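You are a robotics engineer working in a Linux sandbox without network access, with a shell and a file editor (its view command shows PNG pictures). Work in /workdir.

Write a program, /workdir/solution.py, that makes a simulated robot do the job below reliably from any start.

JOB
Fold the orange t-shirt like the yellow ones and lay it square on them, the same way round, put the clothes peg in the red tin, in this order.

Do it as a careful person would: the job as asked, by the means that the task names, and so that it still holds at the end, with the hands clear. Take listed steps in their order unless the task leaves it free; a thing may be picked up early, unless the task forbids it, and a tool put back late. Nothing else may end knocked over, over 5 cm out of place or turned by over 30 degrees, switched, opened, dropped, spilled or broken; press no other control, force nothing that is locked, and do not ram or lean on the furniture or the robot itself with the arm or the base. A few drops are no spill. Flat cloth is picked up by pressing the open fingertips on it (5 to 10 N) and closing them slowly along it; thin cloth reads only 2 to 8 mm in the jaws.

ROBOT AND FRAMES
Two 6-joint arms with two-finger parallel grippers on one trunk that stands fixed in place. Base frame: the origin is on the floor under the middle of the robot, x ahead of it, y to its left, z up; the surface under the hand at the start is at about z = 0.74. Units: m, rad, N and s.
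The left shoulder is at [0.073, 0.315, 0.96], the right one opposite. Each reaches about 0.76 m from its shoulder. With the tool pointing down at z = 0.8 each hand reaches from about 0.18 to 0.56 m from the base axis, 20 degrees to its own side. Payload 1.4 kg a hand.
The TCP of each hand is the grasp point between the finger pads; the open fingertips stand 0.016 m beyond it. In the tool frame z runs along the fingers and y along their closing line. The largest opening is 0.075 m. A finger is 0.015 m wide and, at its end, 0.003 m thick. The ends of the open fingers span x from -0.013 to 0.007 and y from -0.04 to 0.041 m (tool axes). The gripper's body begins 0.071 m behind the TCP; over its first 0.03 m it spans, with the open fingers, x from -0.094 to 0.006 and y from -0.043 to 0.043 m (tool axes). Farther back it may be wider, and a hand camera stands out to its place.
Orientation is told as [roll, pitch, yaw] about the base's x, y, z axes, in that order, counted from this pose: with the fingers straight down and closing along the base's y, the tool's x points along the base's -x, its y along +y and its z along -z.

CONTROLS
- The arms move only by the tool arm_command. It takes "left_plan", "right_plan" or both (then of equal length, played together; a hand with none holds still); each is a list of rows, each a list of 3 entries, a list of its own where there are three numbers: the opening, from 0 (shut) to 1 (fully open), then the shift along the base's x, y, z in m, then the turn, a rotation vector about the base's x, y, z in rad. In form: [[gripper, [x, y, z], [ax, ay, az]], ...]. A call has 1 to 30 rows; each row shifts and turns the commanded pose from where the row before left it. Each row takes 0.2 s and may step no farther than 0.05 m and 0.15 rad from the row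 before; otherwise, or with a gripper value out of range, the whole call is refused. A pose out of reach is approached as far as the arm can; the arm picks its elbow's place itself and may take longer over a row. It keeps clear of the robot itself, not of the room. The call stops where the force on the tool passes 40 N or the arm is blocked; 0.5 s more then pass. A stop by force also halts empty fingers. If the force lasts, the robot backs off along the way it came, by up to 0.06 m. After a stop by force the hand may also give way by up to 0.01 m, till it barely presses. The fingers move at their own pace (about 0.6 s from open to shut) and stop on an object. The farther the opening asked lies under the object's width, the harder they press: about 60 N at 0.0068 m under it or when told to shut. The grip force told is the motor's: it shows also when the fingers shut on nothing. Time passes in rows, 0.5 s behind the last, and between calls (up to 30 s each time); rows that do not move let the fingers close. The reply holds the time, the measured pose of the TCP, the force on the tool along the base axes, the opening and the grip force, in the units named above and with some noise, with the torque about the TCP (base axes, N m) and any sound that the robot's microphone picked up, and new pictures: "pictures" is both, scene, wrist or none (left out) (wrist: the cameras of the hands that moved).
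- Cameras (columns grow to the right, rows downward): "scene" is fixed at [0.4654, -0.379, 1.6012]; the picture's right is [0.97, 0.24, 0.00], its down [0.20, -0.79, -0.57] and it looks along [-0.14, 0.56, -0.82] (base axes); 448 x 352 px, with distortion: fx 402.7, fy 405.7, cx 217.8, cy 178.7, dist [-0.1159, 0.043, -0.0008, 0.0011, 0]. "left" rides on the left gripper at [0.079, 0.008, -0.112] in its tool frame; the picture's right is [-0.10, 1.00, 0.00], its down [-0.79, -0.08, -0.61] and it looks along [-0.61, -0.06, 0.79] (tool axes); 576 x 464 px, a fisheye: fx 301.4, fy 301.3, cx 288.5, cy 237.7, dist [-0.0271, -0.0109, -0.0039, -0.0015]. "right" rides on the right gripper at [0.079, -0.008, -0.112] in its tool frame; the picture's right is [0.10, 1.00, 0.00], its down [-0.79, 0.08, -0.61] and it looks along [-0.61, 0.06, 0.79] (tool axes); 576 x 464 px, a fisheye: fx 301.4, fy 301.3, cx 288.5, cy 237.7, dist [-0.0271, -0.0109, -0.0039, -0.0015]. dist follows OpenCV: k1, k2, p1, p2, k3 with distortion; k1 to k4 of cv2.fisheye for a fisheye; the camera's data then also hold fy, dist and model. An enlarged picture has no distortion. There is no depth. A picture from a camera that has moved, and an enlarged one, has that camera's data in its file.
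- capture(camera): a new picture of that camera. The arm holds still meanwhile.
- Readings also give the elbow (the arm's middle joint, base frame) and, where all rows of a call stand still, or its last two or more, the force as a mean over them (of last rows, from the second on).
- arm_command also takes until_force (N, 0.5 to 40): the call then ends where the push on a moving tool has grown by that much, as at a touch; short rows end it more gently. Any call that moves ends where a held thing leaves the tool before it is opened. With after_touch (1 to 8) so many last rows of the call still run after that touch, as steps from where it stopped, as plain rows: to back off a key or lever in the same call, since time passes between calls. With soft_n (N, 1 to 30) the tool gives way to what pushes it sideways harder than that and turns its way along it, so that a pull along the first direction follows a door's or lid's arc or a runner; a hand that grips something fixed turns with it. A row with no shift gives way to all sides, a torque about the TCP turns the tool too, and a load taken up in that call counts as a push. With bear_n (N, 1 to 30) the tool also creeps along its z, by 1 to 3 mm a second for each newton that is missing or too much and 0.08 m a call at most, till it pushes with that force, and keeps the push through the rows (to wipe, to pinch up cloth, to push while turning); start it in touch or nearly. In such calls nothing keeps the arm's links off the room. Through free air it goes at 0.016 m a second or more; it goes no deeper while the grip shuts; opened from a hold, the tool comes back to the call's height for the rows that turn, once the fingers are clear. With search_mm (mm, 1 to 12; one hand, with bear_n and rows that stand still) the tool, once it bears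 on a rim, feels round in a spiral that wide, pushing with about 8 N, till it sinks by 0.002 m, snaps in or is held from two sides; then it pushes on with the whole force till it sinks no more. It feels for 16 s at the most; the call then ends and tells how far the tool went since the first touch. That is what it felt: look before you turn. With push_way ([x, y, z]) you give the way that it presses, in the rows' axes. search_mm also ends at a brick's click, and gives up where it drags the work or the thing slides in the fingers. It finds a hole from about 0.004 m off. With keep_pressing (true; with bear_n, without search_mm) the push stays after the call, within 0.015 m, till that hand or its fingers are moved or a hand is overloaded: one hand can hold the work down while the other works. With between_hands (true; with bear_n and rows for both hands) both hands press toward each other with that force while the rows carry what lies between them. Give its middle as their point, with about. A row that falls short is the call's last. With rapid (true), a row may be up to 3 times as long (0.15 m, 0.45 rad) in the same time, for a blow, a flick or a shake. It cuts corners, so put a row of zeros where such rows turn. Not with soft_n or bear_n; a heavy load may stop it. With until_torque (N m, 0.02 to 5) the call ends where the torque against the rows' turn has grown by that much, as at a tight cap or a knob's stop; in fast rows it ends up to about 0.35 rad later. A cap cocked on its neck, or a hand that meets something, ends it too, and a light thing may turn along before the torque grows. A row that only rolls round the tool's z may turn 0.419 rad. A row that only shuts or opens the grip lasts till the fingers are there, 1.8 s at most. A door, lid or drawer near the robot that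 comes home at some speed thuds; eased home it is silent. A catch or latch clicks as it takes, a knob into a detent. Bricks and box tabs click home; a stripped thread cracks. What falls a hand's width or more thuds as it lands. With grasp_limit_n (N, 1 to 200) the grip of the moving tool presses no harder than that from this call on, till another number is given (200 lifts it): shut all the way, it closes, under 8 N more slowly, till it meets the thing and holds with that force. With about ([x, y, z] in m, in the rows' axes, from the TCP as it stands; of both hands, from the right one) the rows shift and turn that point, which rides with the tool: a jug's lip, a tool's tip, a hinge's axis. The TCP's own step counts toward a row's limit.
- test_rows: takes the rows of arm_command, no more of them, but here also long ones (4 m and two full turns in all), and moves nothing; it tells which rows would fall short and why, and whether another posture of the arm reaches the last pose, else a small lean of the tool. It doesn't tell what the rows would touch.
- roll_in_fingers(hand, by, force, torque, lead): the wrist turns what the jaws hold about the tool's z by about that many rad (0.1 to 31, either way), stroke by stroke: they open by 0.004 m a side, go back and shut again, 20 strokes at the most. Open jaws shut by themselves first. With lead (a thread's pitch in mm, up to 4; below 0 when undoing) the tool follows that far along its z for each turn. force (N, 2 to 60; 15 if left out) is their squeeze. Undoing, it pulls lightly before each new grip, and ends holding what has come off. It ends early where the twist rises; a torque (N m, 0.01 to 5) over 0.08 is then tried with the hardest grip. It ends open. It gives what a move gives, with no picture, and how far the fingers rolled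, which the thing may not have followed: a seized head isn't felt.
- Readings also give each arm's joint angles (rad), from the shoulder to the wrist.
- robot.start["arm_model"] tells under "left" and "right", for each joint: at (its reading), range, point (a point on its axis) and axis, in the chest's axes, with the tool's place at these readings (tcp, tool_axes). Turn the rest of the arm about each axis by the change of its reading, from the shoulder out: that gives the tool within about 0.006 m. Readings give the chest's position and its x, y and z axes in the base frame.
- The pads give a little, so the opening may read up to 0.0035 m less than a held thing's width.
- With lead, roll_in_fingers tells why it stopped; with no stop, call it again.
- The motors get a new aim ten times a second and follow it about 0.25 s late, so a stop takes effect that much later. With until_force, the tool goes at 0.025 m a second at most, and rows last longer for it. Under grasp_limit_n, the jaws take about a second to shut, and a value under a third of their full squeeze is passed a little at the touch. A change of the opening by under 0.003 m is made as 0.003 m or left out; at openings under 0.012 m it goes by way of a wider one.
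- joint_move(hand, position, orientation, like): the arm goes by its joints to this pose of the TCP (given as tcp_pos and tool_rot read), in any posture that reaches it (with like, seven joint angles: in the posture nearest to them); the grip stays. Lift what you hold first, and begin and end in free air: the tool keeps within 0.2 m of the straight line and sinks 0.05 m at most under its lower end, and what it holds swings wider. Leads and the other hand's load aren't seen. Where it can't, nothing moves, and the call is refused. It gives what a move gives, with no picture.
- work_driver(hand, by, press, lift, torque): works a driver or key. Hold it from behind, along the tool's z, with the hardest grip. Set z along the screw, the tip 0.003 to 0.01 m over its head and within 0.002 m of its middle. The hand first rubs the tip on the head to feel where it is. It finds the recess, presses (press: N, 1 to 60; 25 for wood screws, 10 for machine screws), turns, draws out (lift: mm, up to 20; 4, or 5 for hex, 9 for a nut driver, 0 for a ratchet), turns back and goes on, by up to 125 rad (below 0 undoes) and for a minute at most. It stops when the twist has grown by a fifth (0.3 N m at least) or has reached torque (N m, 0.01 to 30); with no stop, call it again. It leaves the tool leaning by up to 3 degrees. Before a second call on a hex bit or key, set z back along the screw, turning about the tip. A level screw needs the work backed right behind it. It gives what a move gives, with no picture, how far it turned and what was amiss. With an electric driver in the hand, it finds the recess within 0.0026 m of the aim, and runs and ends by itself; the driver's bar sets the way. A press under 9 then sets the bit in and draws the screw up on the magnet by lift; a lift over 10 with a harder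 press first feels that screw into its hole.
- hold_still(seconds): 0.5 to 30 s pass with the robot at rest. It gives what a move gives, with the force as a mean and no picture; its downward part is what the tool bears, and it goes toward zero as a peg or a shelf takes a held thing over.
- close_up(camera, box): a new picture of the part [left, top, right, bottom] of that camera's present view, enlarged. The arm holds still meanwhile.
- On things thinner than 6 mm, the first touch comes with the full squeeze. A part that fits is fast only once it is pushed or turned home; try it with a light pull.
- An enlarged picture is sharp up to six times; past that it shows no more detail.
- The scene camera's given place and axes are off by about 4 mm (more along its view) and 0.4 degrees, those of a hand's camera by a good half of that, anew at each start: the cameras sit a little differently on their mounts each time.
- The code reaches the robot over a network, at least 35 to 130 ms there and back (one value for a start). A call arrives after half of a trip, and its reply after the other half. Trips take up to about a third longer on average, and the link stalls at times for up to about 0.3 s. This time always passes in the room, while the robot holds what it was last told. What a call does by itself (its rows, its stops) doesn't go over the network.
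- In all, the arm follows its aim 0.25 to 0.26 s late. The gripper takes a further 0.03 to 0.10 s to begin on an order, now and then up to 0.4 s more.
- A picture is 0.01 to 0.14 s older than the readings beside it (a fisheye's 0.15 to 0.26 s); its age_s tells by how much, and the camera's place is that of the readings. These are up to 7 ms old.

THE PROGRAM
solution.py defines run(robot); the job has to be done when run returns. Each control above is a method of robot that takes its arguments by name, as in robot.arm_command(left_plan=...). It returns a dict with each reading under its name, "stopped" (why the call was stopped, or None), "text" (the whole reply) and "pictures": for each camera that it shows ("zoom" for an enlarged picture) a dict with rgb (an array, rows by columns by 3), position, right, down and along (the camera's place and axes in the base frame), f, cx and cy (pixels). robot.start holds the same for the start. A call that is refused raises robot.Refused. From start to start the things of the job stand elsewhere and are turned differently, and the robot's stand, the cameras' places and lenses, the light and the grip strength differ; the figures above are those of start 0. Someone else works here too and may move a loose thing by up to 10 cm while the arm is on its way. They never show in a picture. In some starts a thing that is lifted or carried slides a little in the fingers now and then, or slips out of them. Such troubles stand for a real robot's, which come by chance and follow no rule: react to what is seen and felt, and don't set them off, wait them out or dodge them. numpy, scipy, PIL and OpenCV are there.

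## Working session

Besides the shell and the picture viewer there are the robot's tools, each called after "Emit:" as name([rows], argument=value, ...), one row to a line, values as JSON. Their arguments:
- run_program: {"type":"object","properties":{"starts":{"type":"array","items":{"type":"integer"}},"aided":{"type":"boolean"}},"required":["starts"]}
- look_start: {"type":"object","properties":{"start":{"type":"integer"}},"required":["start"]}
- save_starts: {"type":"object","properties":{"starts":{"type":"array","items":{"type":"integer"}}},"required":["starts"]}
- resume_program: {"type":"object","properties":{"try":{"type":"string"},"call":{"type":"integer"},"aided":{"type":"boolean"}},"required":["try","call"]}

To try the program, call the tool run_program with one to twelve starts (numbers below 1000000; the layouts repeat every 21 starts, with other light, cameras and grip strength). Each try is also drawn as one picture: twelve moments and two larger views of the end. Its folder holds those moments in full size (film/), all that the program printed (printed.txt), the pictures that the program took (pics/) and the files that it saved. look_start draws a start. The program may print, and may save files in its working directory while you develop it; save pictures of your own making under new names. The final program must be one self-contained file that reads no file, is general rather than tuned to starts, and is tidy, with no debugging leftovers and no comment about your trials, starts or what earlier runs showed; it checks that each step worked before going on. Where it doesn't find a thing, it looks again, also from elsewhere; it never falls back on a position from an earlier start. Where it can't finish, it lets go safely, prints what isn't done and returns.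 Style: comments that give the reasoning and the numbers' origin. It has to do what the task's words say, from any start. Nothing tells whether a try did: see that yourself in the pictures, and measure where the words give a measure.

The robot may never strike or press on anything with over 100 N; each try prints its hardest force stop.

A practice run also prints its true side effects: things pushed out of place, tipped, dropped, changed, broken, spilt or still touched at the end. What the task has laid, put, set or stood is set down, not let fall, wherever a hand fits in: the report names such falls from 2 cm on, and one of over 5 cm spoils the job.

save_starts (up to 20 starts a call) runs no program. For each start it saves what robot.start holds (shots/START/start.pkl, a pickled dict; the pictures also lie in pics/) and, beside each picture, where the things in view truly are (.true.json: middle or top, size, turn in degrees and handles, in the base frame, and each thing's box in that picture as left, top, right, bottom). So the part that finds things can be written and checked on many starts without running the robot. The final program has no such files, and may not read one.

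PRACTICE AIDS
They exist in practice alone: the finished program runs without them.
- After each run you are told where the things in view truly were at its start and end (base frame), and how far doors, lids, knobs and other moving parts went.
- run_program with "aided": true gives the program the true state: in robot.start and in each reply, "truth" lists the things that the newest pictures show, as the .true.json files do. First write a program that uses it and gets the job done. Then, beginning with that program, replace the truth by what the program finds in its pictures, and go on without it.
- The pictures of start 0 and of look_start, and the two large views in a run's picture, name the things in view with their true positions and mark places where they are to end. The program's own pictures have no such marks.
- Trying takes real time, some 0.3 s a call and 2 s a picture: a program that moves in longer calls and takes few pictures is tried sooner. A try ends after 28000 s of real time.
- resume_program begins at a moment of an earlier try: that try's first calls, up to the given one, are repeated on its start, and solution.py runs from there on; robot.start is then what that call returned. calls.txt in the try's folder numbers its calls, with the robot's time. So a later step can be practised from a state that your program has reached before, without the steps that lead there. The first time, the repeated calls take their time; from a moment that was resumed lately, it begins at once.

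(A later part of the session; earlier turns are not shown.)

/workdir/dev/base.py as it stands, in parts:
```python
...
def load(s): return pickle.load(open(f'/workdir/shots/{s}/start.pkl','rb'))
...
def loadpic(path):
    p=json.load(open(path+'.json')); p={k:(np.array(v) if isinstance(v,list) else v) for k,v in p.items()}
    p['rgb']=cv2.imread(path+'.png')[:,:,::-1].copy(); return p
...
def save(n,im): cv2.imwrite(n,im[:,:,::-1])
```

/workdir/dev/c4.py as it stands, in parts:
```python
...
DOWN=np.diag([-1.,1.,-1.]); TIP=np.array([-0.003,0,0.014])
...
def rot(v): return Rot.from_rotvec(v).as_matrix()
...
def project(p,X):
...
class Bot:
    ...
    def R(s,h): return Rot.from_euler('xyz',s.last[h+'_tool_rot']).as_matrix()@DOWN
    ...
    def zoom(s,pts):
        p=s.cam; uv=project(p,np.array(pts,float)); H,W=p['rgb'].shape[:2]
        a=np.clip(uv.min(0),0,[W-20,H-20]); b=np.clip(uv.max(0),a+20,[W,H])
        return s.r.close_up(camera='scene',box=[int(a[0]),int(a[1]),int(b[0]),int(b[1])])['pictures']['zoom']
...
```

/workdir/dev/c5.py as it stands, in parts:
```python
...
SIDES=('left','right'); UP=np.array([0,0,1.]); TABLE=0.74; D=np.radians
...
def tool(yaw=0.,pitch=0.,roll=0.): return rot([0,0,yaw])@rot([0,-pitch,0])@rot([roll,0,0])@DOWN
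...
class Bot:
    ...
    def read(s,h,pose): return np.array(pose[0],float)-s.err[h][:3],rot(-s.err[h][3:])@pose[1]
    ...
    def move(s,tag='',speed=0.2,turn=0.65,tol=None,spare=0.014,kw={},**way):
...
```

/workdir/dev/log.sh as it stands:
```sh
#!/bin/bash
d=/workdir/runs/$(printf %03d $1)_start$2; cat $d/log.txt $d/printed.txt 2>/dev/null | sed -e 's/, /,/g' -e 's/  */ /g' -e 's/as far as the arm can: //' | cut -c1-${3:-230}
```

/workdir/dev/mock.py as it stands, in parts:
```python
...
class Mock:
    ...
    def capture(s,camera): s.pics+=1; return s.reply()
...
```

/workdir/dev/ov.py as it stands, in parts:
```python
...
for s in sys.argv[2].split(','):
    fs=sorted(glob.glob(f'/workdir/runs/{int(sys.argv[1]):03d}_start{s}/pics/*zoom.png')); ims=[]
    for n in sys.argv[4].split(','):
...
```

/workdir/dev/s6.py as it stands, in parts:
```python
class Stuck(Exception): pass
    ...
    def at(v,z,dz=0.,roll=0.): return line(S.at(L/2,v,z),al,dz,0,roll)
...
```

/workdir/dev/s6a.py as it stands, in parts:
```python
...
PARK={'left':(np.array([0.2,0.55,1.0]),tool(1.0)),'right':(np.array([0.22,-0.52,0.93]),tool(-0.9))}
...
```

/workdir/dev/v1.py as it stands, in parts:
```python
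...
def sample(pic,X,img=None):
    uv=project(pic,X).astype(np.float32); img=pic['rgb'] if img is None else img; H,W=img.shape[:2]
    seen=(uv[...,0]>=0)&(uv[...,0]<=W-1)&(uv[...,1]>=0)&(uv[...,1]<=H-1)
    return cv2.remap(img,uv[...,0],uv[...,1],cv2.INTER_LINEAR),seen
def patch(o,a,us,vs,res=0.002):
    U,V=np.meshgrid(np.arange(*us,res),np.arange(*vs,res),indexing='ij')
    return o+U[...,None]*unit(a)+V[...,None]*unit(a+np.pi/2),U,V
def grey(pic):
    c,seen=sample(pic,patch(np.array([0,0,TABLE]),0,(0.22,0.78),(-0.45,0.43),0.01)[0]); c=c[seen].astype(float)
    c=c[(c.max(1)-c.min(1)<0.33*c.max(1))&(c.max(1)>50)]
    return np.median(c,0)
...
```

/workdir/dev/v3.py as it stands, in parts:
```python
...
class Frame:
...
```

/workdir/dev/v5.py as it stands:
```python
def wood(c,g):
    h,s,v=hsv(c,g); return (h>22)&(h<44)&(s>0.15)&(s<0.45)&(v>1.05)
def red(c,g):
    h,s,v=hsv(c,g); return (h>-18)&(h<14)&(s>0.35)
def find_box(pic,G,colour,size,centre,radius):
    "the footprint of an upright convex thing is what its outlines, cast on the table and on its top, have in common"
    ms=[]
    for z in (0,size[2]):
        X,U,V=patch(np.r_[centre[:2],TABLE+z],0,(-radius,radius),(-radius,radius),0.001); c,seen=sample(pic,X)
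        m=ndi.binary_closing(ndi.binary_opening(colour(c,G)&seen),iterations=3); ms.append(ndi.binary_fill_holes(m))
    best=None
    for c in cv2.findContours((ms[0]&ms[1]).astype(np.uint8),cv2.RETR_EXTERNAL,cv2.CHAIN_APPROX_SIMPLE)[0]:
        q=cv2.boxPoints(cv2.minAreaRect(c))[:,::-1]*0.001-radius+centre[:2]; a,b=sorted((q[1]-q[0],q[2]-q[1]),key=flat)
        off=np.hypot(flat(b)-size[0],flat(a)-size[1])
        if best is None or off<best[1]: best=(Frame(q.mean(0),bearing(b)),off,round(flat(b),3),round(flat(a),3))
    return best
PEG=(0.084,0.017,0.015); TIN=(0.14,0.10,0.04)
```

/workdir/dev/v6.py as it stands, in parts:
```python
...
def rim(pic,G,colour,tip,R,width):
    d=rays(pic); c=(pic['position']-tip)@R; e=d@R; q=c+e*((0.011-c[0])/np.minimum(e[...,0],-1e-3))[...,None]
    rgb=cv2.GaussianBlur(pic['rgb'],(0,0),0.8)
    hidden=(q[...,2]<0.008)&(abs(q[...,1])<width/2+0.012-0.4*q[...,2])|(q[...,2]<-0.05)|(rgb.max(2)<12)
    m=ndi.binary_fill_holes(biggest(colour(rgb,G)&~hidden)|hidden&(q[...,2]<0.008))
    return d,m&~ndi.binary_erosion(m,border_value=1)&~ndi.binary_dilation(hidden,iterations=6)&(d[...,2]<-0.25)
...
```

```bash
cd /workdir/dev; cat > fin.py <<'EOF'
"fin.py RUN starts idx [W]: ortho of the final packet in the true pile's frame, with the pile's box"
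import sys,glob,re
from base import load,truth,loadpic,save
from c4 import *
for f in ('v1','v3'): exec(open(f+'.py').read())
W=int(sys.argv[4]) if len(sys.argv)>4 else 280; ims=[]; raw=[]
for s in sys.argv[2].split(','):
    d=f'/workdir/runs/{int(sys.argv[1]):03d}_start{s}'; fs=sorted(glob.glob(d+'/pics/*zoom.png')); p=loadpic(fs[int(sys.argv[3])][:-4])
    x,y,a=map(float,re.findall(r'PILE F\(([-\d.]+),([-\d.]+),([-\d.]+)',open(d+'/log.txt').read())[-1]); T=Frame((x,y),D(a)); res=0.34/W
    im=sample(p,patch(T.at(0,0,0.05),T.a,(-0.17,0.17),(-0.17,0.17),res)[0])[0][::-1,::-1][:W,:W].copy()
    cv2.rectangle(im,(int((0.17-0.0945)/res),int((0.17-0.1145)/res)),(int((0.17+0.0945)/res),int((0.17+0.1145)/res)),(0,255,255),1); cv2.putText(im,s,(4,16),0,0.6,(255,0,0),2)
    ims.append(np.vstack([im,cv2.resize(p['rgb'],(W,int(W*352/448)),interpolation=cv2.INTER_AREA)]))
c=min(len(ims),1700//W)
while len(ims)%c: ims.append(0*ims[0])
save('o.png',np.vstack([np.hstack(ims[i:i+c]) for i in range(0,len(ims),c)]))
EOF
python3 fin.py 21 5,16,3,12,1,4,7,13,17,20 -4 330; for s in 5 16 3 12 1 4 7 13 17 20 14 2; do echo "== $s"; ./log.sh 21 $s 200 | grep "SIGHT\|STRIP\|MISS\|STUCK\|FINAL\|PILE\|true pile\|!!" | cut -c1-150; done
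```

```text
== 5
true pile F(0.286,0.307,-5.0)
SIGHT hem left [-0.3,-9.6,-6.2] [1.7,-1.1,-0.7] 0.35 232
SIGHT shoulder right [-3.0,-11.0,-6.0] [-4.9,0.6,2.3] 0.48 181
MISS ['right']
STRIP right [-0.091 -0.072] left [0.11 0.09] width [0.201 0.162] hem [0.017 0.016] end 0.466
PILE F(0.291,0.295,-4.0) 0.0353 0.0019
SIGHT pile left [5.0,-10.9,9.1] [0.1,-0.2,-1.1] 0.55 207
SIGHT pile right [14.7,-38.1,-8.8] [-7.2,0.2,5.8] 1.02 176
SIGHT strip left [16.5,-10.9,0.4] [1.8,2.6,-1.8] 1.26 311
SIGHT strip right [9.2,-5.2,-1.2] [-4.9,4.8,2.8] 0.85 318
FINAL [0.006 0.003] 9 [0.225 0.206]
== 16
true pile F(0.280,0.427,2.0)
SIGHT hem left [1.9,-2.7,-0.3] [-0.2,-2.9,-0.2] 0.19 226
SIGHT shoulder right [3.8,2.5,4.5] [-1.4,-2.0,-0.1] 0.39 167
STRIP right [-0.087 -0.09 ] left [0.098 0.093] width [0.185 0.183] hem [0.011 0.013] end 0.456
PILE F(0.280,0.426,2.3) 0.0354 0.0065
SIGHT pile left [11.6,27.0,3.6] [-2.6,2.6,0.5] 0.4 161
SIGHT pile right [-2.7,-13.0,3.8] [-3.4,-2.8,2.0] 1.17 200
SIGHT strip left [10.7,-9.0,4.4] [2.4,-0.6,-0.1] 0.6 330
SIGHT strip right [-4.7,6.7,-6.8] [-2.1,-1.1,-0.3] 0.94 310
FINAL [-0.014 0.007] 1 [0.23 0.201]
== 3
true pile F(0.292,0.279,11.0)
SIGHT hem left [4.0,-6.8,-1.1] [-1.3,-1.3,1.7] 0.2 236
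SIGHT shoulder right [21.3,-5.0,4.8] [-3.1,-0.6,0.3] 0.47 171
 22.5 above r [556,-99,795] r=[3,-22,10] Fz=1.1 w=41.0 e=[2,-12,40] [-1,1,0] !! s far as the arm can: row 4 (row 4: the arm would meet the other arm; 
 23.3 above+ r [556,-99,795] r=[3,-22,10] Fz=1.0 w=41.0 e=[1,-11,40] [-1,1,0] !! s far as the arm can: row 1 (row 1: the arm would meet the other arm;
 24.0 above+ r [556,-99,795] r=[3,-22,10] Fz=0.6 w=41.0 e=[1,-11,39] [-1,1,0] !! s far as the arm can: row 1 (row 1: the arm would meet the other arm;
 24.8 press r [556,-99,795] r=[3,-22,10] Fz=0.4 w=41.0 e=[1,-11,55] [-1,1,0] !! s far as the arm can: row 1 (row 1: the arm would meet the other arm; 
 28.3 up r [559,-95,793] r=[4,-23,9] Fz=1.3 w=0.0 e=[4,-7,38] [0,0,0] !! s far as the arm can: row 1 (row 1: the arm would meet the other arm; short b
 29.1 up+ r [559,-94,793] r=[4,-23,9] Fz=1.5 w=0.0 e=[5,-7,37] [0,0,0] !! s far as the arm can: row 1 (row 1: the arm would meet the other arm; short 
 29.8 up+ r [559,-94,792] r=[4,-23,9] Fz=1.2 w=0.0 e=[5,-7,37] [0,0,0] !! s far as the arm can: row 1 (row 1: the arm would meet the other arm; short 
MISS ['right']
 31.8 above r [559,-93,792] r=[4,-23,9] Fz=2.0 w=41.4 e=[4,-6,37] [0,0,0] !! s far as the arm can: row 1 (row 1: the arm would meet the other arm; sho
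 32.5 above+ r [559,-93,792] r=[4,-23,9] Fz=1.4 w=41.4 e=[4,-6,37] [0,0,0] !! s far as the arm can: row 1 (row 1: the arm would meet the other arm; sh
 33.3 above+ r [559,-93,792] r=[4,-23,9] Fz=1.5 w=41.4 e=[4,-6,37] [0,0,0] !! s far as the arm can: row 1 (row 1: the arm would meet the other arm; sh
 34.0 press r [560,-92,792] r=[4,-23,9] Fz=2.2 w=41.4 e=[5,-5,53] [0,0,0] !! s far as the arm can: row 1 (row 1: the arm would meet the other arm; sho
 37.4 up r [559,-92,785] r=[4,-23,9] Fz=1.8 w=0.0 e=[4,-5,30] [0,0,0] !! s far as the arm can: row 1 (row 1: the arm would meet the other arm; short b
 38.2 up+ r [559,-92,785] r=[4,-23,9] Fz=1.4 w=0.0 e=[4,-5,30] [0,0,0] !! s far as the arm can: row 1 (row 1: the arm would meet the other arm; short 
 39.0 up+ r [560,-92,785] r=[4,-23,9] Fz=1.5 w=0.0 e=[5,-4,30] [0,0,0] !! s far as the arm can: row 1 (row 1: the arm would meet the other arm; short 
MISS ['right']
 40.8 above r [559,-91,785] r=[4,-23,9] Fz=1.5 w=41.6 e=[4,-4,30] [0,0,-1] !! s far as the arm can: row 1 (row 1: the arm would meet the other arm; sh
 53.4 up r [559,-90,753] r=[2,-24,10] Fz=1.6 w=4.0 e=[4,-3,-3] [-1,-1,-1] !! s far as the arm can: row 1 (row 1: the arm would meet the other arm; sho
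 54.2 up+ r [559,-90,753] r=[2,-24,10] Fz=0.6 w=4.0 e=[4,-2,-2] [-1,-1,0] !! s far as the arm can: row 1 (row 1: the arm would meet the other arm; sho
 54.9 up+ r [559,-90,753] r=[2,-24,10] Fz=0.1 w=4.0 e=[4,-2,-2] [-1,-1,0] !! s far as the arm can: row 1 (row 1: the arm would meet the other arm; sho
STRIP right [-0.078 -0.08 ] left [0.109 0.088] width [0.186 0.169] hem [0.017 0.006] end 0.46
PILE F(0.303,0.282,10.9) 0.0355 0.0014
SIGHT pile left [11.6,7.8,9.2] [-1.0,1.2,-0.2] 0.7 169
SIGHT pile right [14.6,-17.3,-5.9] [-5.3,-0.4,2.8] 1.3 204
SIGHT strip left [7.1,-3.3,10.8] [0.1,-0.8,1.0] 0.58 319
SIGHT strip right [6.4,-0.5,-1.8] [-3.8,3.9,1.0] 1.28 314
FINAL [0.004 0. ] 7 [0.248 0.185]
== 12
true pile F(0.285,0.295,1.0)
SIGHT hem left [1.0,2.0,1.2] [-0.1,-3.3,0.1] 0.24 253
SIGHT shoulder right [14.1,-1.0,6.8] [-0.0,-5.7,-0.3] 0.5 165
 23.3 up r [570,-135,745] r=[1,-17,8] Fz=2.0 w=3.8 e=[-3,-3,-9] [0,0,0] !! s far as the arm can: row 2 (row 2: the arm would meet the other arm; short
STRIP right [-0.104 -0.102] left [0.084 0.095] width [0.189 0.197] hem [0.01 0.023] end 0.462
PILE F(0.296,0.294,1.1) 0.0356 0.0015
SIGHT pile left [9.8,7.1,12.0] [2.0,-3.6,-1.8] 0.53 178
SIGHT pile right [9.5,4.1,10.3] [-0.7,-1.3,3.7] 1.11 208
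SIGHT strip left [2.1,-6.4,8.8] [1.3,-2.9,0.3] 0.86 327
SIGHT strip right [6.6,4.6,8.7] [-3.1,-2.6,0.4] 0.88 312
FINAL [-0.009 0.005] -6 [0.245 0.21 ]
== 1
true pile F(0.341,0.342,-16.0)
SIGHT hem left [-2.2,24.3,5.9] [-0.3,-3.4,-1.1] 0.19 233
SIGHT shoulder right [2.2,9.3,-0.9] [-3.1,0.6,-0.6] 0.39 166
STRIP right [-0.101 -0.089] left [0.071 0.082] width [0.172 0.171] hem [0.018 0.006] end 0.462
PILE F(0.348,0.350,-15.5) 0.0354 0.0022
SIGHT pile left [6.9,10.8,8.0] [0.9,-2.5,-2.9] 0.68 206
SIGHT pile right [14.6,-7.4,-5.5] [-5.4,0.1,2.8] 1.1 200
SIGHT strip left [-1.5,0.5,11.5] [1.1,-3.8,-1.8] 0.43 319
SIGHT strip right [6.2,14.3,1.0] [-4.8,3.1,1.8] 0.71 314
FINAL [-0.001 0.007] 9 [0.257 0.179]
== 4
true pile F(0.336,0.309,2.0)
SIGHT hem left [-2.8,0.9,-1.5] [2.1,-2.0,1.5] 0.19 222
SIGHT shoulder right [2.0,-1.6,4.1] [-0.8,-2.2,-0.3] 0.39 169
 21.4 press r [585,39,746] r=[1,-34,23] Fz=8.2 w=41.0 e=[2,0,6] [0,-1,1] !! s far as the arm can: row 5 (row 5: the arm would meet the other arm; shor
STRIP right [-0.082 -0.073] left [0.101 0.077] width [0.182 0.15 ] hem [0.002 0.001] end 0.452
PILE F(0.338,0.314,3.4) 0.0357 0.0019
SIGHT pile left [3.2,9.0,11.9] [2.3,2.5,-1.2] 0.48 194
SIGHT pile right [4.8,-2.2,5.5] [-1.0,-1.0,4.6] 1.06 211
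SIGHT strip left [-8.0,2.6,2.2] [5.4,0.7,1.7] 0.51 254
SIGHT strip right [8.6,-0.6,7.5] [-4.3,1.5,1.8] 1.53 297
FINAL [-0.015 0.008] 4 [0.244 0.184]
== 7
true pile F(0.356,0.293,6.0)
SIGHT hem left [9.7,-4.4,-2.4] [2.0,-2.0,0.4] 0.26 253
SIGHT shoulder right [7.4,6.6,-4.0] [-3.8,-0.3,2.4] 0.38 170
STRIP right [-0.093 -0.08 ] left [0.101 0.077] width [0.194 0.157] hem [0.013 0.007] end 0.45
PILE F(0.359,0.290,7.4) 0.0354 0.0018
SIGHT pile left [-1.4,-4.5,7.6] [0.4,2.3,-2.0] 0.57 212
SIGHT pile right [10.6,-16.7,-1.6] [-4.0,-0.3,4.4] 1.09 195
SIGHT strip left [18.3,-5.6,-2.2] [5.5,2.8,-1.1] 1.15 279
SIGHT strip right [6.4,3.9,-1.9] [-3.8,1.9,1.7] 0.74 302
FINAL [ 0.008 -0.002] 3 [0.214 0.2 ]
== 13
true pile F(0.364,0.279,5.0)
SIGHT hem left [9.0,1.6,3.8] [-1.3,-2.8,3.6] 0.15 204
SIGHT shoulder right [12.4,-1.0,2.9] [-2.1,-2.1,-1.9] 0.44 163
 26.1 press r [613,-1,752] r=[3,-38,16] Fz=7.0 w=40.9 e=[3,0,10] [0,-1,1] !! s far as the arm can: row 4 (row 4: the arm would meet the other arm; sho
STRIP right [-0.088 -0.052] left [0.088 0.091] width [0.176 0.142] hem [0.019 0.012] end 0.458
PILE F(0.380,0.282,5.7) 0.0354 0.0017
SIGHT pile left [15.9,11.8,11.0] [2.3,0.1,1.8] 0.6 173
SIGHT pile right [18.8,-6.8,-1.0] [-4.1,-0.0,2.7] 1.13 207
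SIGHT strip left [9.6,-1.7,4.0] [4.8,-2.3,3.2] 1.08 336
SIGHT strip right [14.0,9.5,-2.5] [-4.3,1.8,0.3] 1.08 322
FINAL [0.001 0.005] 2 [0.226 0.183]
== 17
true pile F(0.340,0.304,-11.0)
SIGHT hem left [17.5,-8.0,-4.8] [0.6,-1.2,0.9] 0.21 272
SIGHT shoulder right [18.9,-8.2,6.2] [1.2,-1.1,-3.6] 0.47 162
STRIP right [-0.087 -0.07 ] left [0.105 0.092] width [0.192 0.162] hem [0.021 0.011] end 0.454
PILE F(0.357,0.303,-9.2) 0.0355 0.0015
SIGHT pile left [9.7,0.2,4.2] [-1.2,-2.9,1.2] 0.54 191
SIGHT pile right [20.9,-12.4,2.5] [-2.5,3.1,2.2] 1.09 205
SIGHT strip left [14.7,-7.6,-4.0] [1.5,-0.4,0.7] 0.46 322
SIGHT strip right [-1.3,2.7,-2.6] [-1.6,1.1,-4.7] 1.47 320
FINAL [ 0.006 -0.006] 1 [0.223 0.196]
== 20
true pile F(0.290,0.401,12.0)
SIGHT hem left [-6.2,6.7,3.9] [-0.3,-1.7,0.7] 0.18 214
SIGHT shoulder right [0.4,-12.1,-12.4] [-5.9,1.3,-3.9] 0.48 173
 25.0 press r [578,75,767] r=[7,-41,23] Fz=8.6 w=41.0 e=[4,1,10] [0,-1,0] !! s far as the arm can: row 5 (row 5: the arm would meet the other arm; sho
STRIP right [-0.083 -0.07 ] left [0.092 0.078] width [0.175 0.148] hem [0.024 0.009] end 0.45
PILE F(0.286,0.399,12.0) 0.0355 0.0021
SIGHT pile left [-0.6,9.6,12.6] [0.3,-1.2,-0.9] 0.63 190
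SIGHT pile right [-12.9,22.7,-0.6] [4.4,3.1,2.1] 2.78 134
SIGHT strip left [-6.4,-1.5,-2.5] [2.3,-0.7,1.9] 1.23 313
SIGHT strip right [0.1,2.8,-14.3] [-5.0,6.4,-0.1] 0.88 314
FINAL [-0.001 0.014] 11 [0.216 0.176]
== 14
true pile F(0.278,0.315,11.0)
SIGHT hem left [-8.9,-6.0,2.3] [-2.8,-1.7,-0.1] 0.18 218
SIGHT shoulder right [0.4,-4.5,1.7] [-2.2,-0.8,1.2] 0.41 175
 20.3 above r [578,-27,821] r=[2,-27,18] Fz=1.8 w=41.0 e=[2,-13,63] [-1,-1,1] !! s far as the arm can: row 3 (row 3: the arm would meet the other arm;
 21.1 above+ r [578,-26,822] r=[2,-28,18] Fz=0.9 w=41.0 e=[3,-12,64] [0,-1,0] !! s far as the arm can: row 1 (row 1: the arm would meet the other arm;
 21.8 above+ r [578,-26,822] r=[2,-28,18] Fz=0.8 w=41.0 e=[3,-12,63] [0,-1,0] !! s far as the arm can: row 1 (row 1: the arm would meet the other arm;
 22.6 press r [578,-26,822] r=[2,-28,18] Fz=0.9 w=41.0 e=[3,-12,79] [0,-1,0] !! s far as the arm can: row 1 (row 1: the arm would meet the other arm; 
 26.0 up r [579,-25,818] r=[2,-28,18] Fz=1.3 w=0.0 e=[4,-11,60] [0,-2,0] !! s far as the arm can: row 1 (row 1: the arm would meet the other arm; shor
 26.8 up+ r [579,-25,818] r=[2,-28,18] Fz=1.1 w=0.0 e=[4,-11,59] [0,-2,0] !! s far as the arm can: row 1 (row 1: the arm would meet the other arm; sho
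 27.6 up+ r [579,-25,818] r=[2,-28,18] Fz=0.7 w=0.0 e=[4,-11,59] [0,-2,0] !! s far as the arm can: row 1 (row 1: the arm would meet the other arm; sho
MISS ['right']
 29.3 above r [578,-24,817] r=[2,-28,18] Fz=0.8 w=41.3 e=[3,-11,59] [0,-2,0] !! s far as the arm can: row 1 (row 1: the arm would meet the other arm; 
 30.1 above+ r [578,-25,817] r=[2,-28,18] Fz=0.5 w=41.3 e=[3,-11,59] [0,-1,0] !! s far as the arm can: row 1 (row 1: the arm would meet the other arm;
 30.9 above+ r [578,-25,817] r=[2,-28,18] Fz=1.6 w=41.3 e=[3,-11,59] [0,-1,0] !! s far as the arm can: row 1 (row 1: the arm would meet the other arm;
 31.7 press r [578,-25,816] r=[2,-28,18] Fz=0.7 w=41.3 e=[3,-11,73] [0,-1,1] !! s far as the arm can: row 1 (row 1: the arm would meet the other arm; 
 35.2 up r [576,-25,807] r=[2,-27,18] Fz=-0.6 w=0.0 e=[0,-11,49] [0,-1,0] !! s far as the arm can: row 1 (row 1: the arm would meet the other arm; sho
 36.0 up+ r [576,-25,807] r=[2,-27,18] Fz=0.1 w=0.0 e=[0,-11,49] [0,-1,0] !! s far as the arm can: row 1 (row 1: the arm would meet the other arm; sho
 36.8 up+ r [576,-25,807] r=[2,-27,18] Fz=-0.4 w=0.0 e=[0,-11,49] [0,-1,0] !! s far as the arm can: row 1 (row 1: the arm would meet the other arm; sh
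MISS ['right']
 38.6 above r [576,-25,807] r=[2,-27,17] Fz=0.5 w=41.3 e=[0,-11,49] [0,-1,0] !! s far as the arm can: row 1 (row 1: the arm would meet the other arm; 
 39.4 above+ r [576,-25,807] r=[2,-27,17] Fz=1.6 w=41.3 e=[0,-11,49] [0,-1,0] !! s far as the arm can: row 1 (row 1: the arm would meet the other arm;
 40.1 above+ r [576,-25,807] r=[2,-27,17] Fz=0.6 w=41.3 e=[0,-11,49] [0,-1,0] !! s far as the arm can: row 1 (row 1: the arm would meet the other arm;
 40.9 press r [576,-25,807] r=[2,-27,17] Fz=1.5 w=41.3 e=[0,-11,65] [0,-1,0] !! s far as the arm can: row 1 (row 1: the arm would meet the other arm; 
 44.3 up r [577,-24,807] r=[2,-27,17] Fz=0.2 w=0.0 e=[1,-11,49] [0,-1,0] !! s far as the arm can: row 1 (row 1: the arm would meet the other arm; shor
 45.1 up+ r [576,-24,807] r=[2,-27,17] Fz=1.4 w=0.0 e=[1,-11,49] [0,-1,0] !! s far as the arm can: row 1 (row 1: the arm would meet the other arm; sho
 45.9 up+ r [576,-24,807] r=[2,-27,17] Fz=1.5 w=0.0 e=[1,-11,49] [0,-1,0] !! s far as the arm can: row 1 (row 1: the arm would meet the other arm; sho
STUCK pinch
== 2
true pile F(0.284,0.352,1.0)
SIGHT hem left [12.0,14.0,-1.1] [4.1,-0.3,0.6] 0.24 226
SIGHT shoulder right [11.8,-9.9,0.2] [-3.1,-2.5,-1.4] 0.41 168
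STRIP right [-0.092 -0.081] left [0.086 0.099] width [0.178 0.179] hem [0.013 0.014] end 0.458
PILE F(0.300,0.338,0.6) 0.0345 0.0023
SIGHT pile left [16.9,-24.5,20.0] [0.9,2.0,1.0] 0.7 188
SIGHT pile right [17.5,-23.9,-0.7] [-4.9,-1.9,1.4] 1.04 198
 50.4 go l [305,428,948] r=[6,-38,-71] Fz=-1.8 w=22.7 e=[-175,358,98] [0,-3,40] !! s far as the arm can: row 5 (row 5: joint 6 at its end (1 is at the
SIGHT strip left [6.3,5.6,-1.4] [4.4,3.4,2.5] 0.72 262
SIGHT strip right [5.1,1.4,-0.6] [-6.4,0.8,0.2] 0.79 275
STUCK pinch
```

View /workdir/dev/o.png

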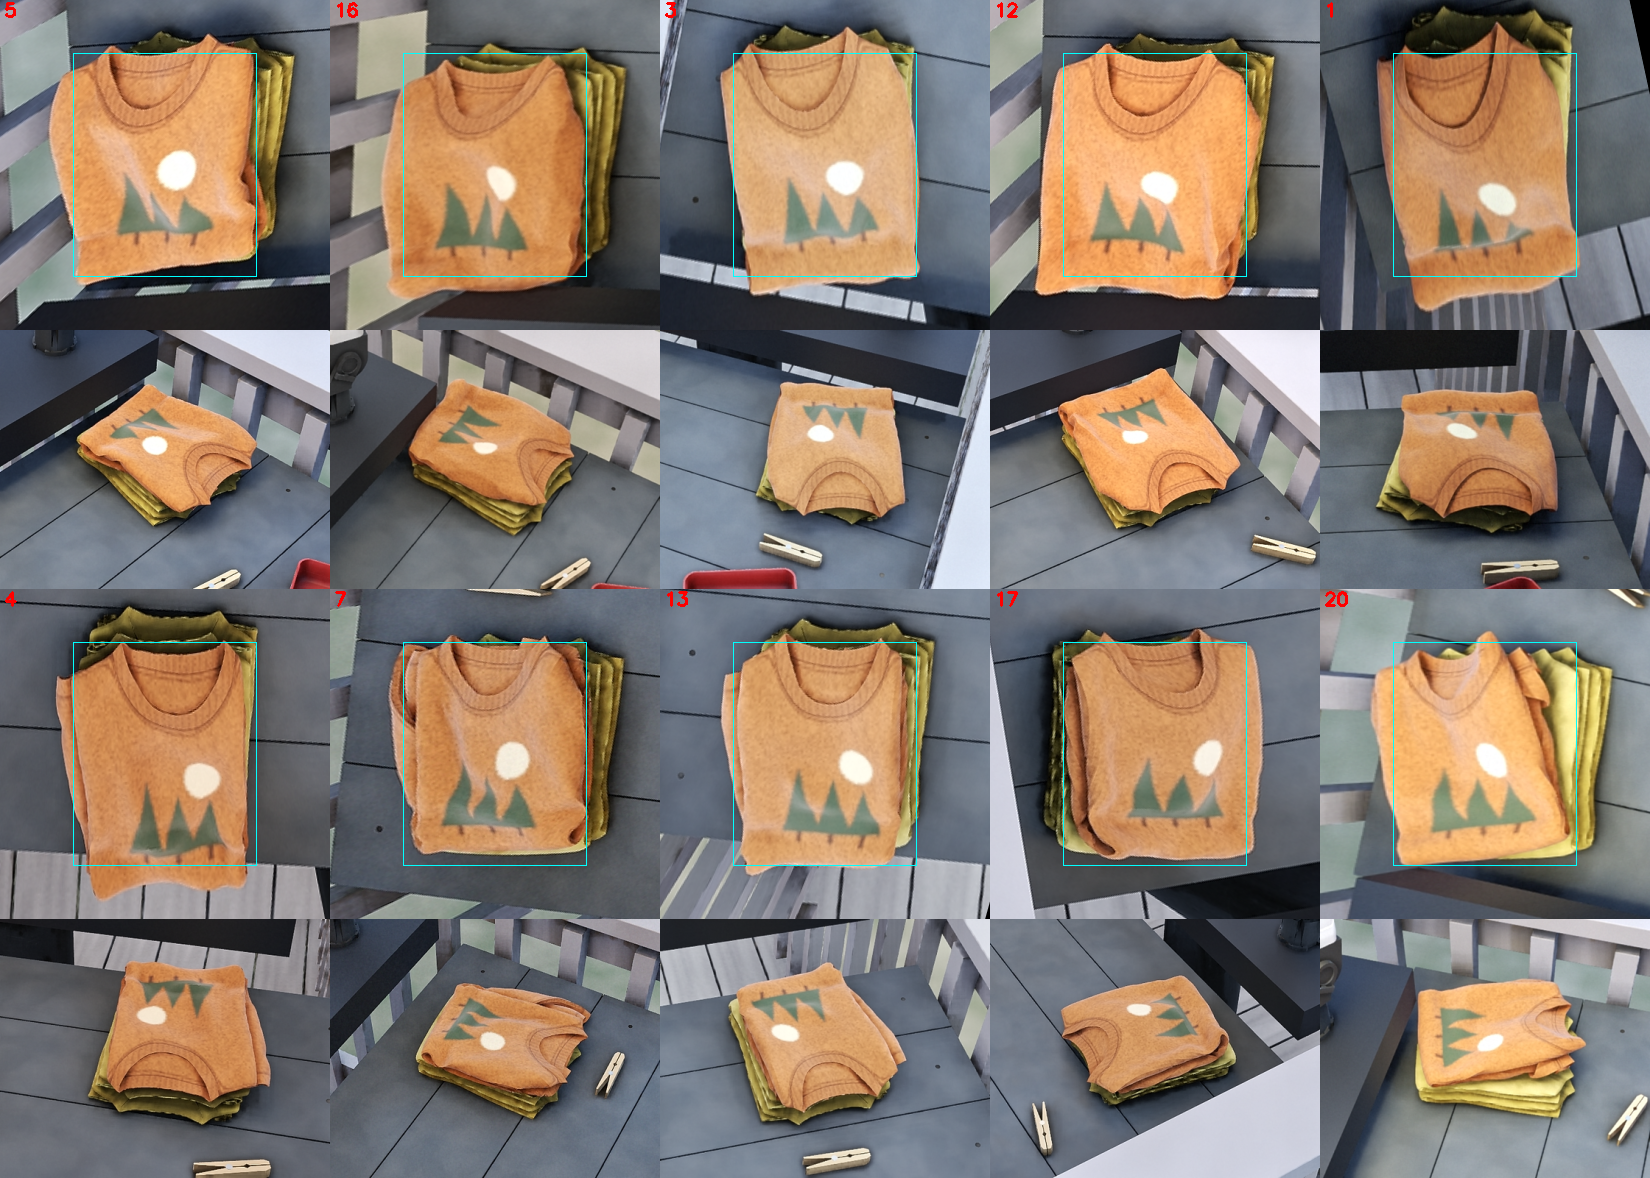

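```bash
cd /workdir/dev; cat > an27.py <<'EOF'
import sys,pickle
from base import load,truth,save
from c4 import *
for f in ('v1','v3','v6'): exec(open(f+'.py').read())
rows=[]
for s in sys.argv[2].split(','):
    K=pickle.load(open(f'/workdir/runs/{int(sys.argv[1]):03d}_start{s}/kept.pkl','rb')); ims=[]
    for k in [K[int(i)] for i in sys.argv[3].split(',')]:
        h=k['h']; L=k['last']; R=Rot.from_euler('xyz',L[h+'_tool_rot']).as_matrix()@DOWN; tip=np.array(L[h+'_tcp_pos'])+R@TIP; p=k['pic']; im=p['rgb'].copy()
        d,m=rim(p,grey(p),yellow if k['tag']=='pile' else pale_orange,tip,R,L[h+'_width']); im[m]=(255,0,0)
        F=Frame(*k['F']); a=k['poly']; P=np.concatenate([np.linspace(u,v,8) for u,v in zip(a,np.roll(a,-1,0))]); X=F.at(P[:,:1],P[:,1:],k['z']); x=k['x']
        for q in project(p,tip+(X-tip-x[:3])@rot(x[3:])): cv2.circle(im,tuple(q.astype(int).tolist()),1,(0,255,255),-1)
        ims.append(im[:330,70:500])
    rows.append(np.hstack(ims))
save('o.png',np.vstack(rows))
EOF
python3 an27.py 21 4,17,5 2,3,4,5
```

```text
(no output)
```

View /workdir/dev/o.png

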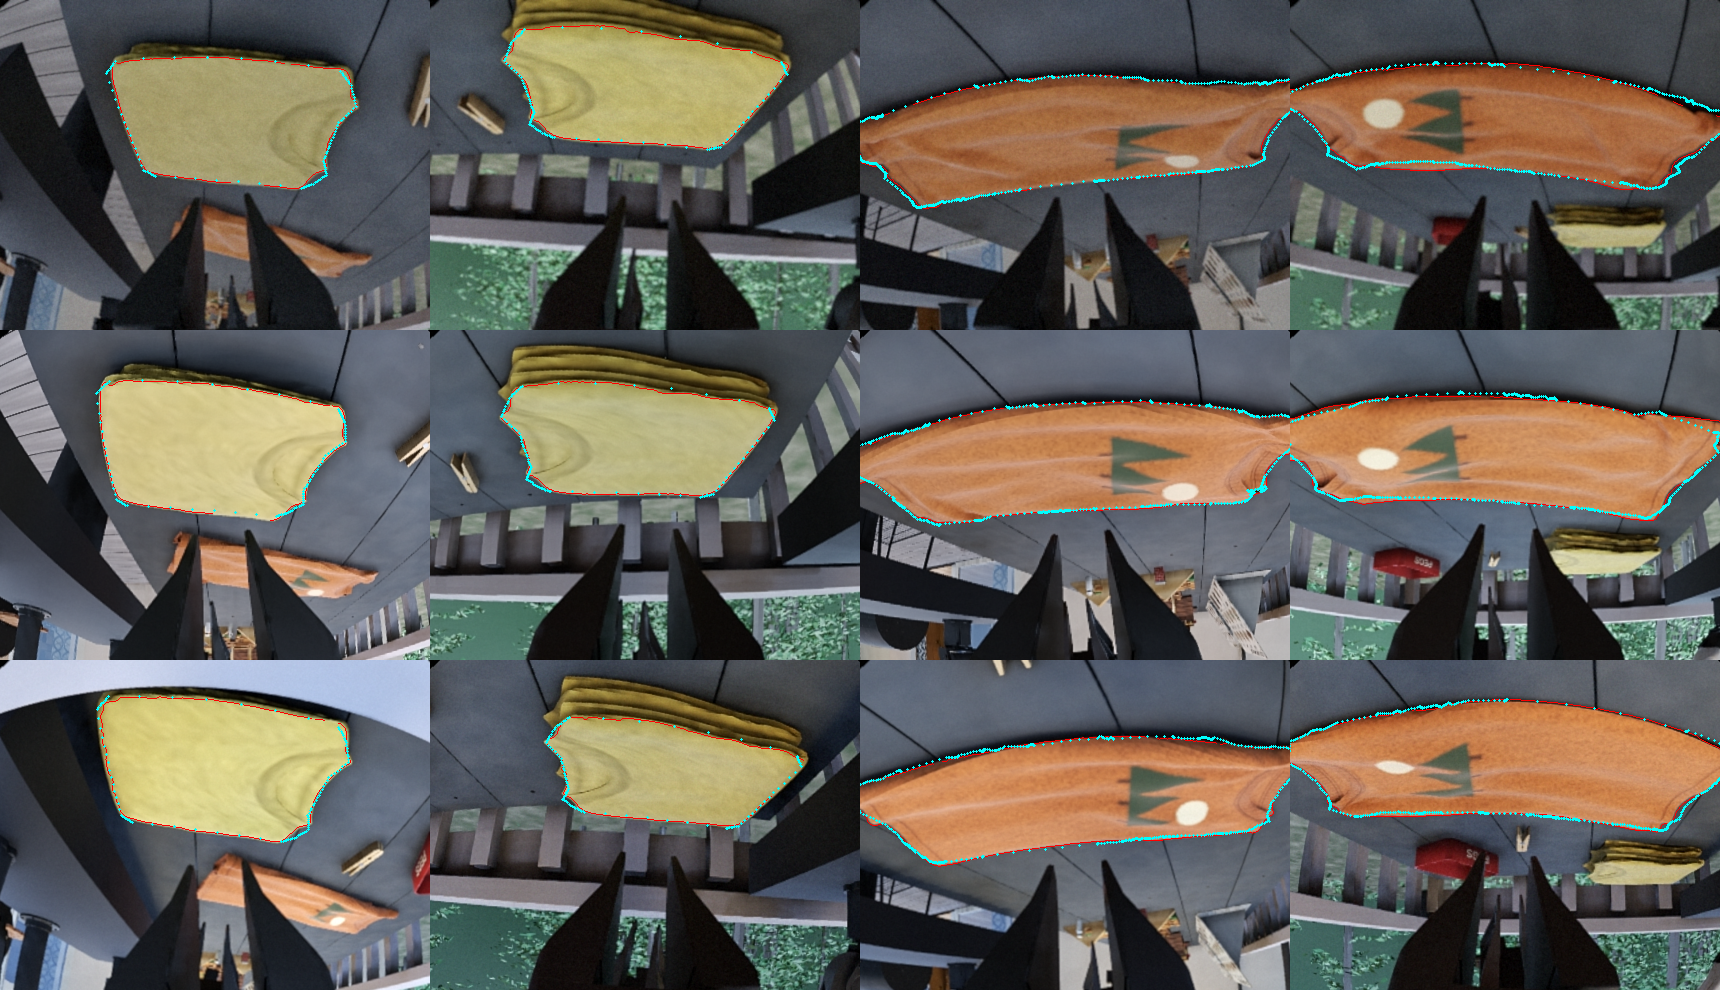

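```bash
cd /workdir/dev; cat > e18.py <<'EOF'
import pickle
KEPT=[]
POSES={'left':[(0.33,0.2,0.22,-45,10,0),(0.30,-0.05,0.15,0,-6,0),(0.27,0,0.14,0,-30,0),(0.32,0.05,0.18,-18,5,0),(0.28,-0.1,0.17,-18,0,-26),(0.47,0.05,0.15,-108,38,0),(0.45,0.03,0.28,-108,50,0),(0.47,-0.02,0.2,-90,5,0),(0.45,-0.1,0.2,0,20,0),(0.42,-0.15,0.2,60,10,0),(0.5,-0.15,0.18,20,30,0),(0.30,-0.05,0.15,0,-6,0),(0.47,0.05,0.15,-108,38,0),(0.4,0.18,0.2,-90,45,0),(0.28,0.15,0.2,-85,25,0),(0.45,0.33,0.26,-90,45,0),(0.32,0.3,0.22,-90,5,0),(0.36,0.32,0.22,0,5,0)],
'right':[(0.3,-0.15,0.2,0,-10,0),(0.45,-0.15,0.2,0,0,0),(0.56,-0.03,0.16,20,35,0),(0.58,-0.2,0.17,-4,32,0),(0.62,-0.05,0.22,-8,42,0),(0.43,-0.22,0.15,72,40,0),(0.43,-0.27,0.28,72,50,0),(0.45,-0.15,0.22,80,5,0),(0.42,-0.1,0.2,-80,15,0),(0.45,-0.15,0.2,0,0,0),(0.43,-0.22,0.15,72,40,0),(0.3,-0.15,0.2,90,40,0),(0.35,0.05,0.2,70,15,0),(0.3,0.2,0.2,86,35,0)]}
def run(robot):
    b=Bot(robot); b.grip={h:0.2 for h in SIDES}; KEPT.append(dict(truth=robot.start['truth']))
    b.move('park',speed=0.22,**{h:[PARK[h]] for h in SIDES})
    KEPT[0]['zoom']=[b.zoom([np.array([x,y,0.74]) for x in (0.15,0.75) for y in (-0.47,0.2)]),b.zoom([np.array([x,y,0.76]) for x in (0.12,0.54) for y in (0.1,0.58)])]; KEPT[0]['scene']=b.cam
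    for h in SIDES:
        for x,y,z,yaw,pitch,roll in POSES[h]:
            b.move('go',speed=0.22,**{h:(np.array([x,y,TABLE+z]),tool(D(yaw),D(pitch),D(roll)))})
            r=robot.capture(camera=h); KEPT.append(dict(h=h,pic=r['pictures'][h],last={k:v for k,v in r.items() if k not in ('pictures','truth')},slip=b.slip[h]))
        b.move('park',speed=0.22,**{h:[(np.array([0.33,0.3 if h=='left' else -0.3,1.0]),tool(0)),PARK[h]]})
    pickle.dump(KEPT,open('kept.pkl','wb'))
EOF
./mk.sh c5.py dbg.py v1.py v3.py v6.py v5.py s6a.py e18.py; echo > mk0.py; python3 mock.py 4 mk0.py | grep -v " go \|park" | cut -c1-150 | head -20
```

```text
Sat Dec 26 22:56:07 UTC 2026
== start 4
time 87 calls 69 pics 34
```

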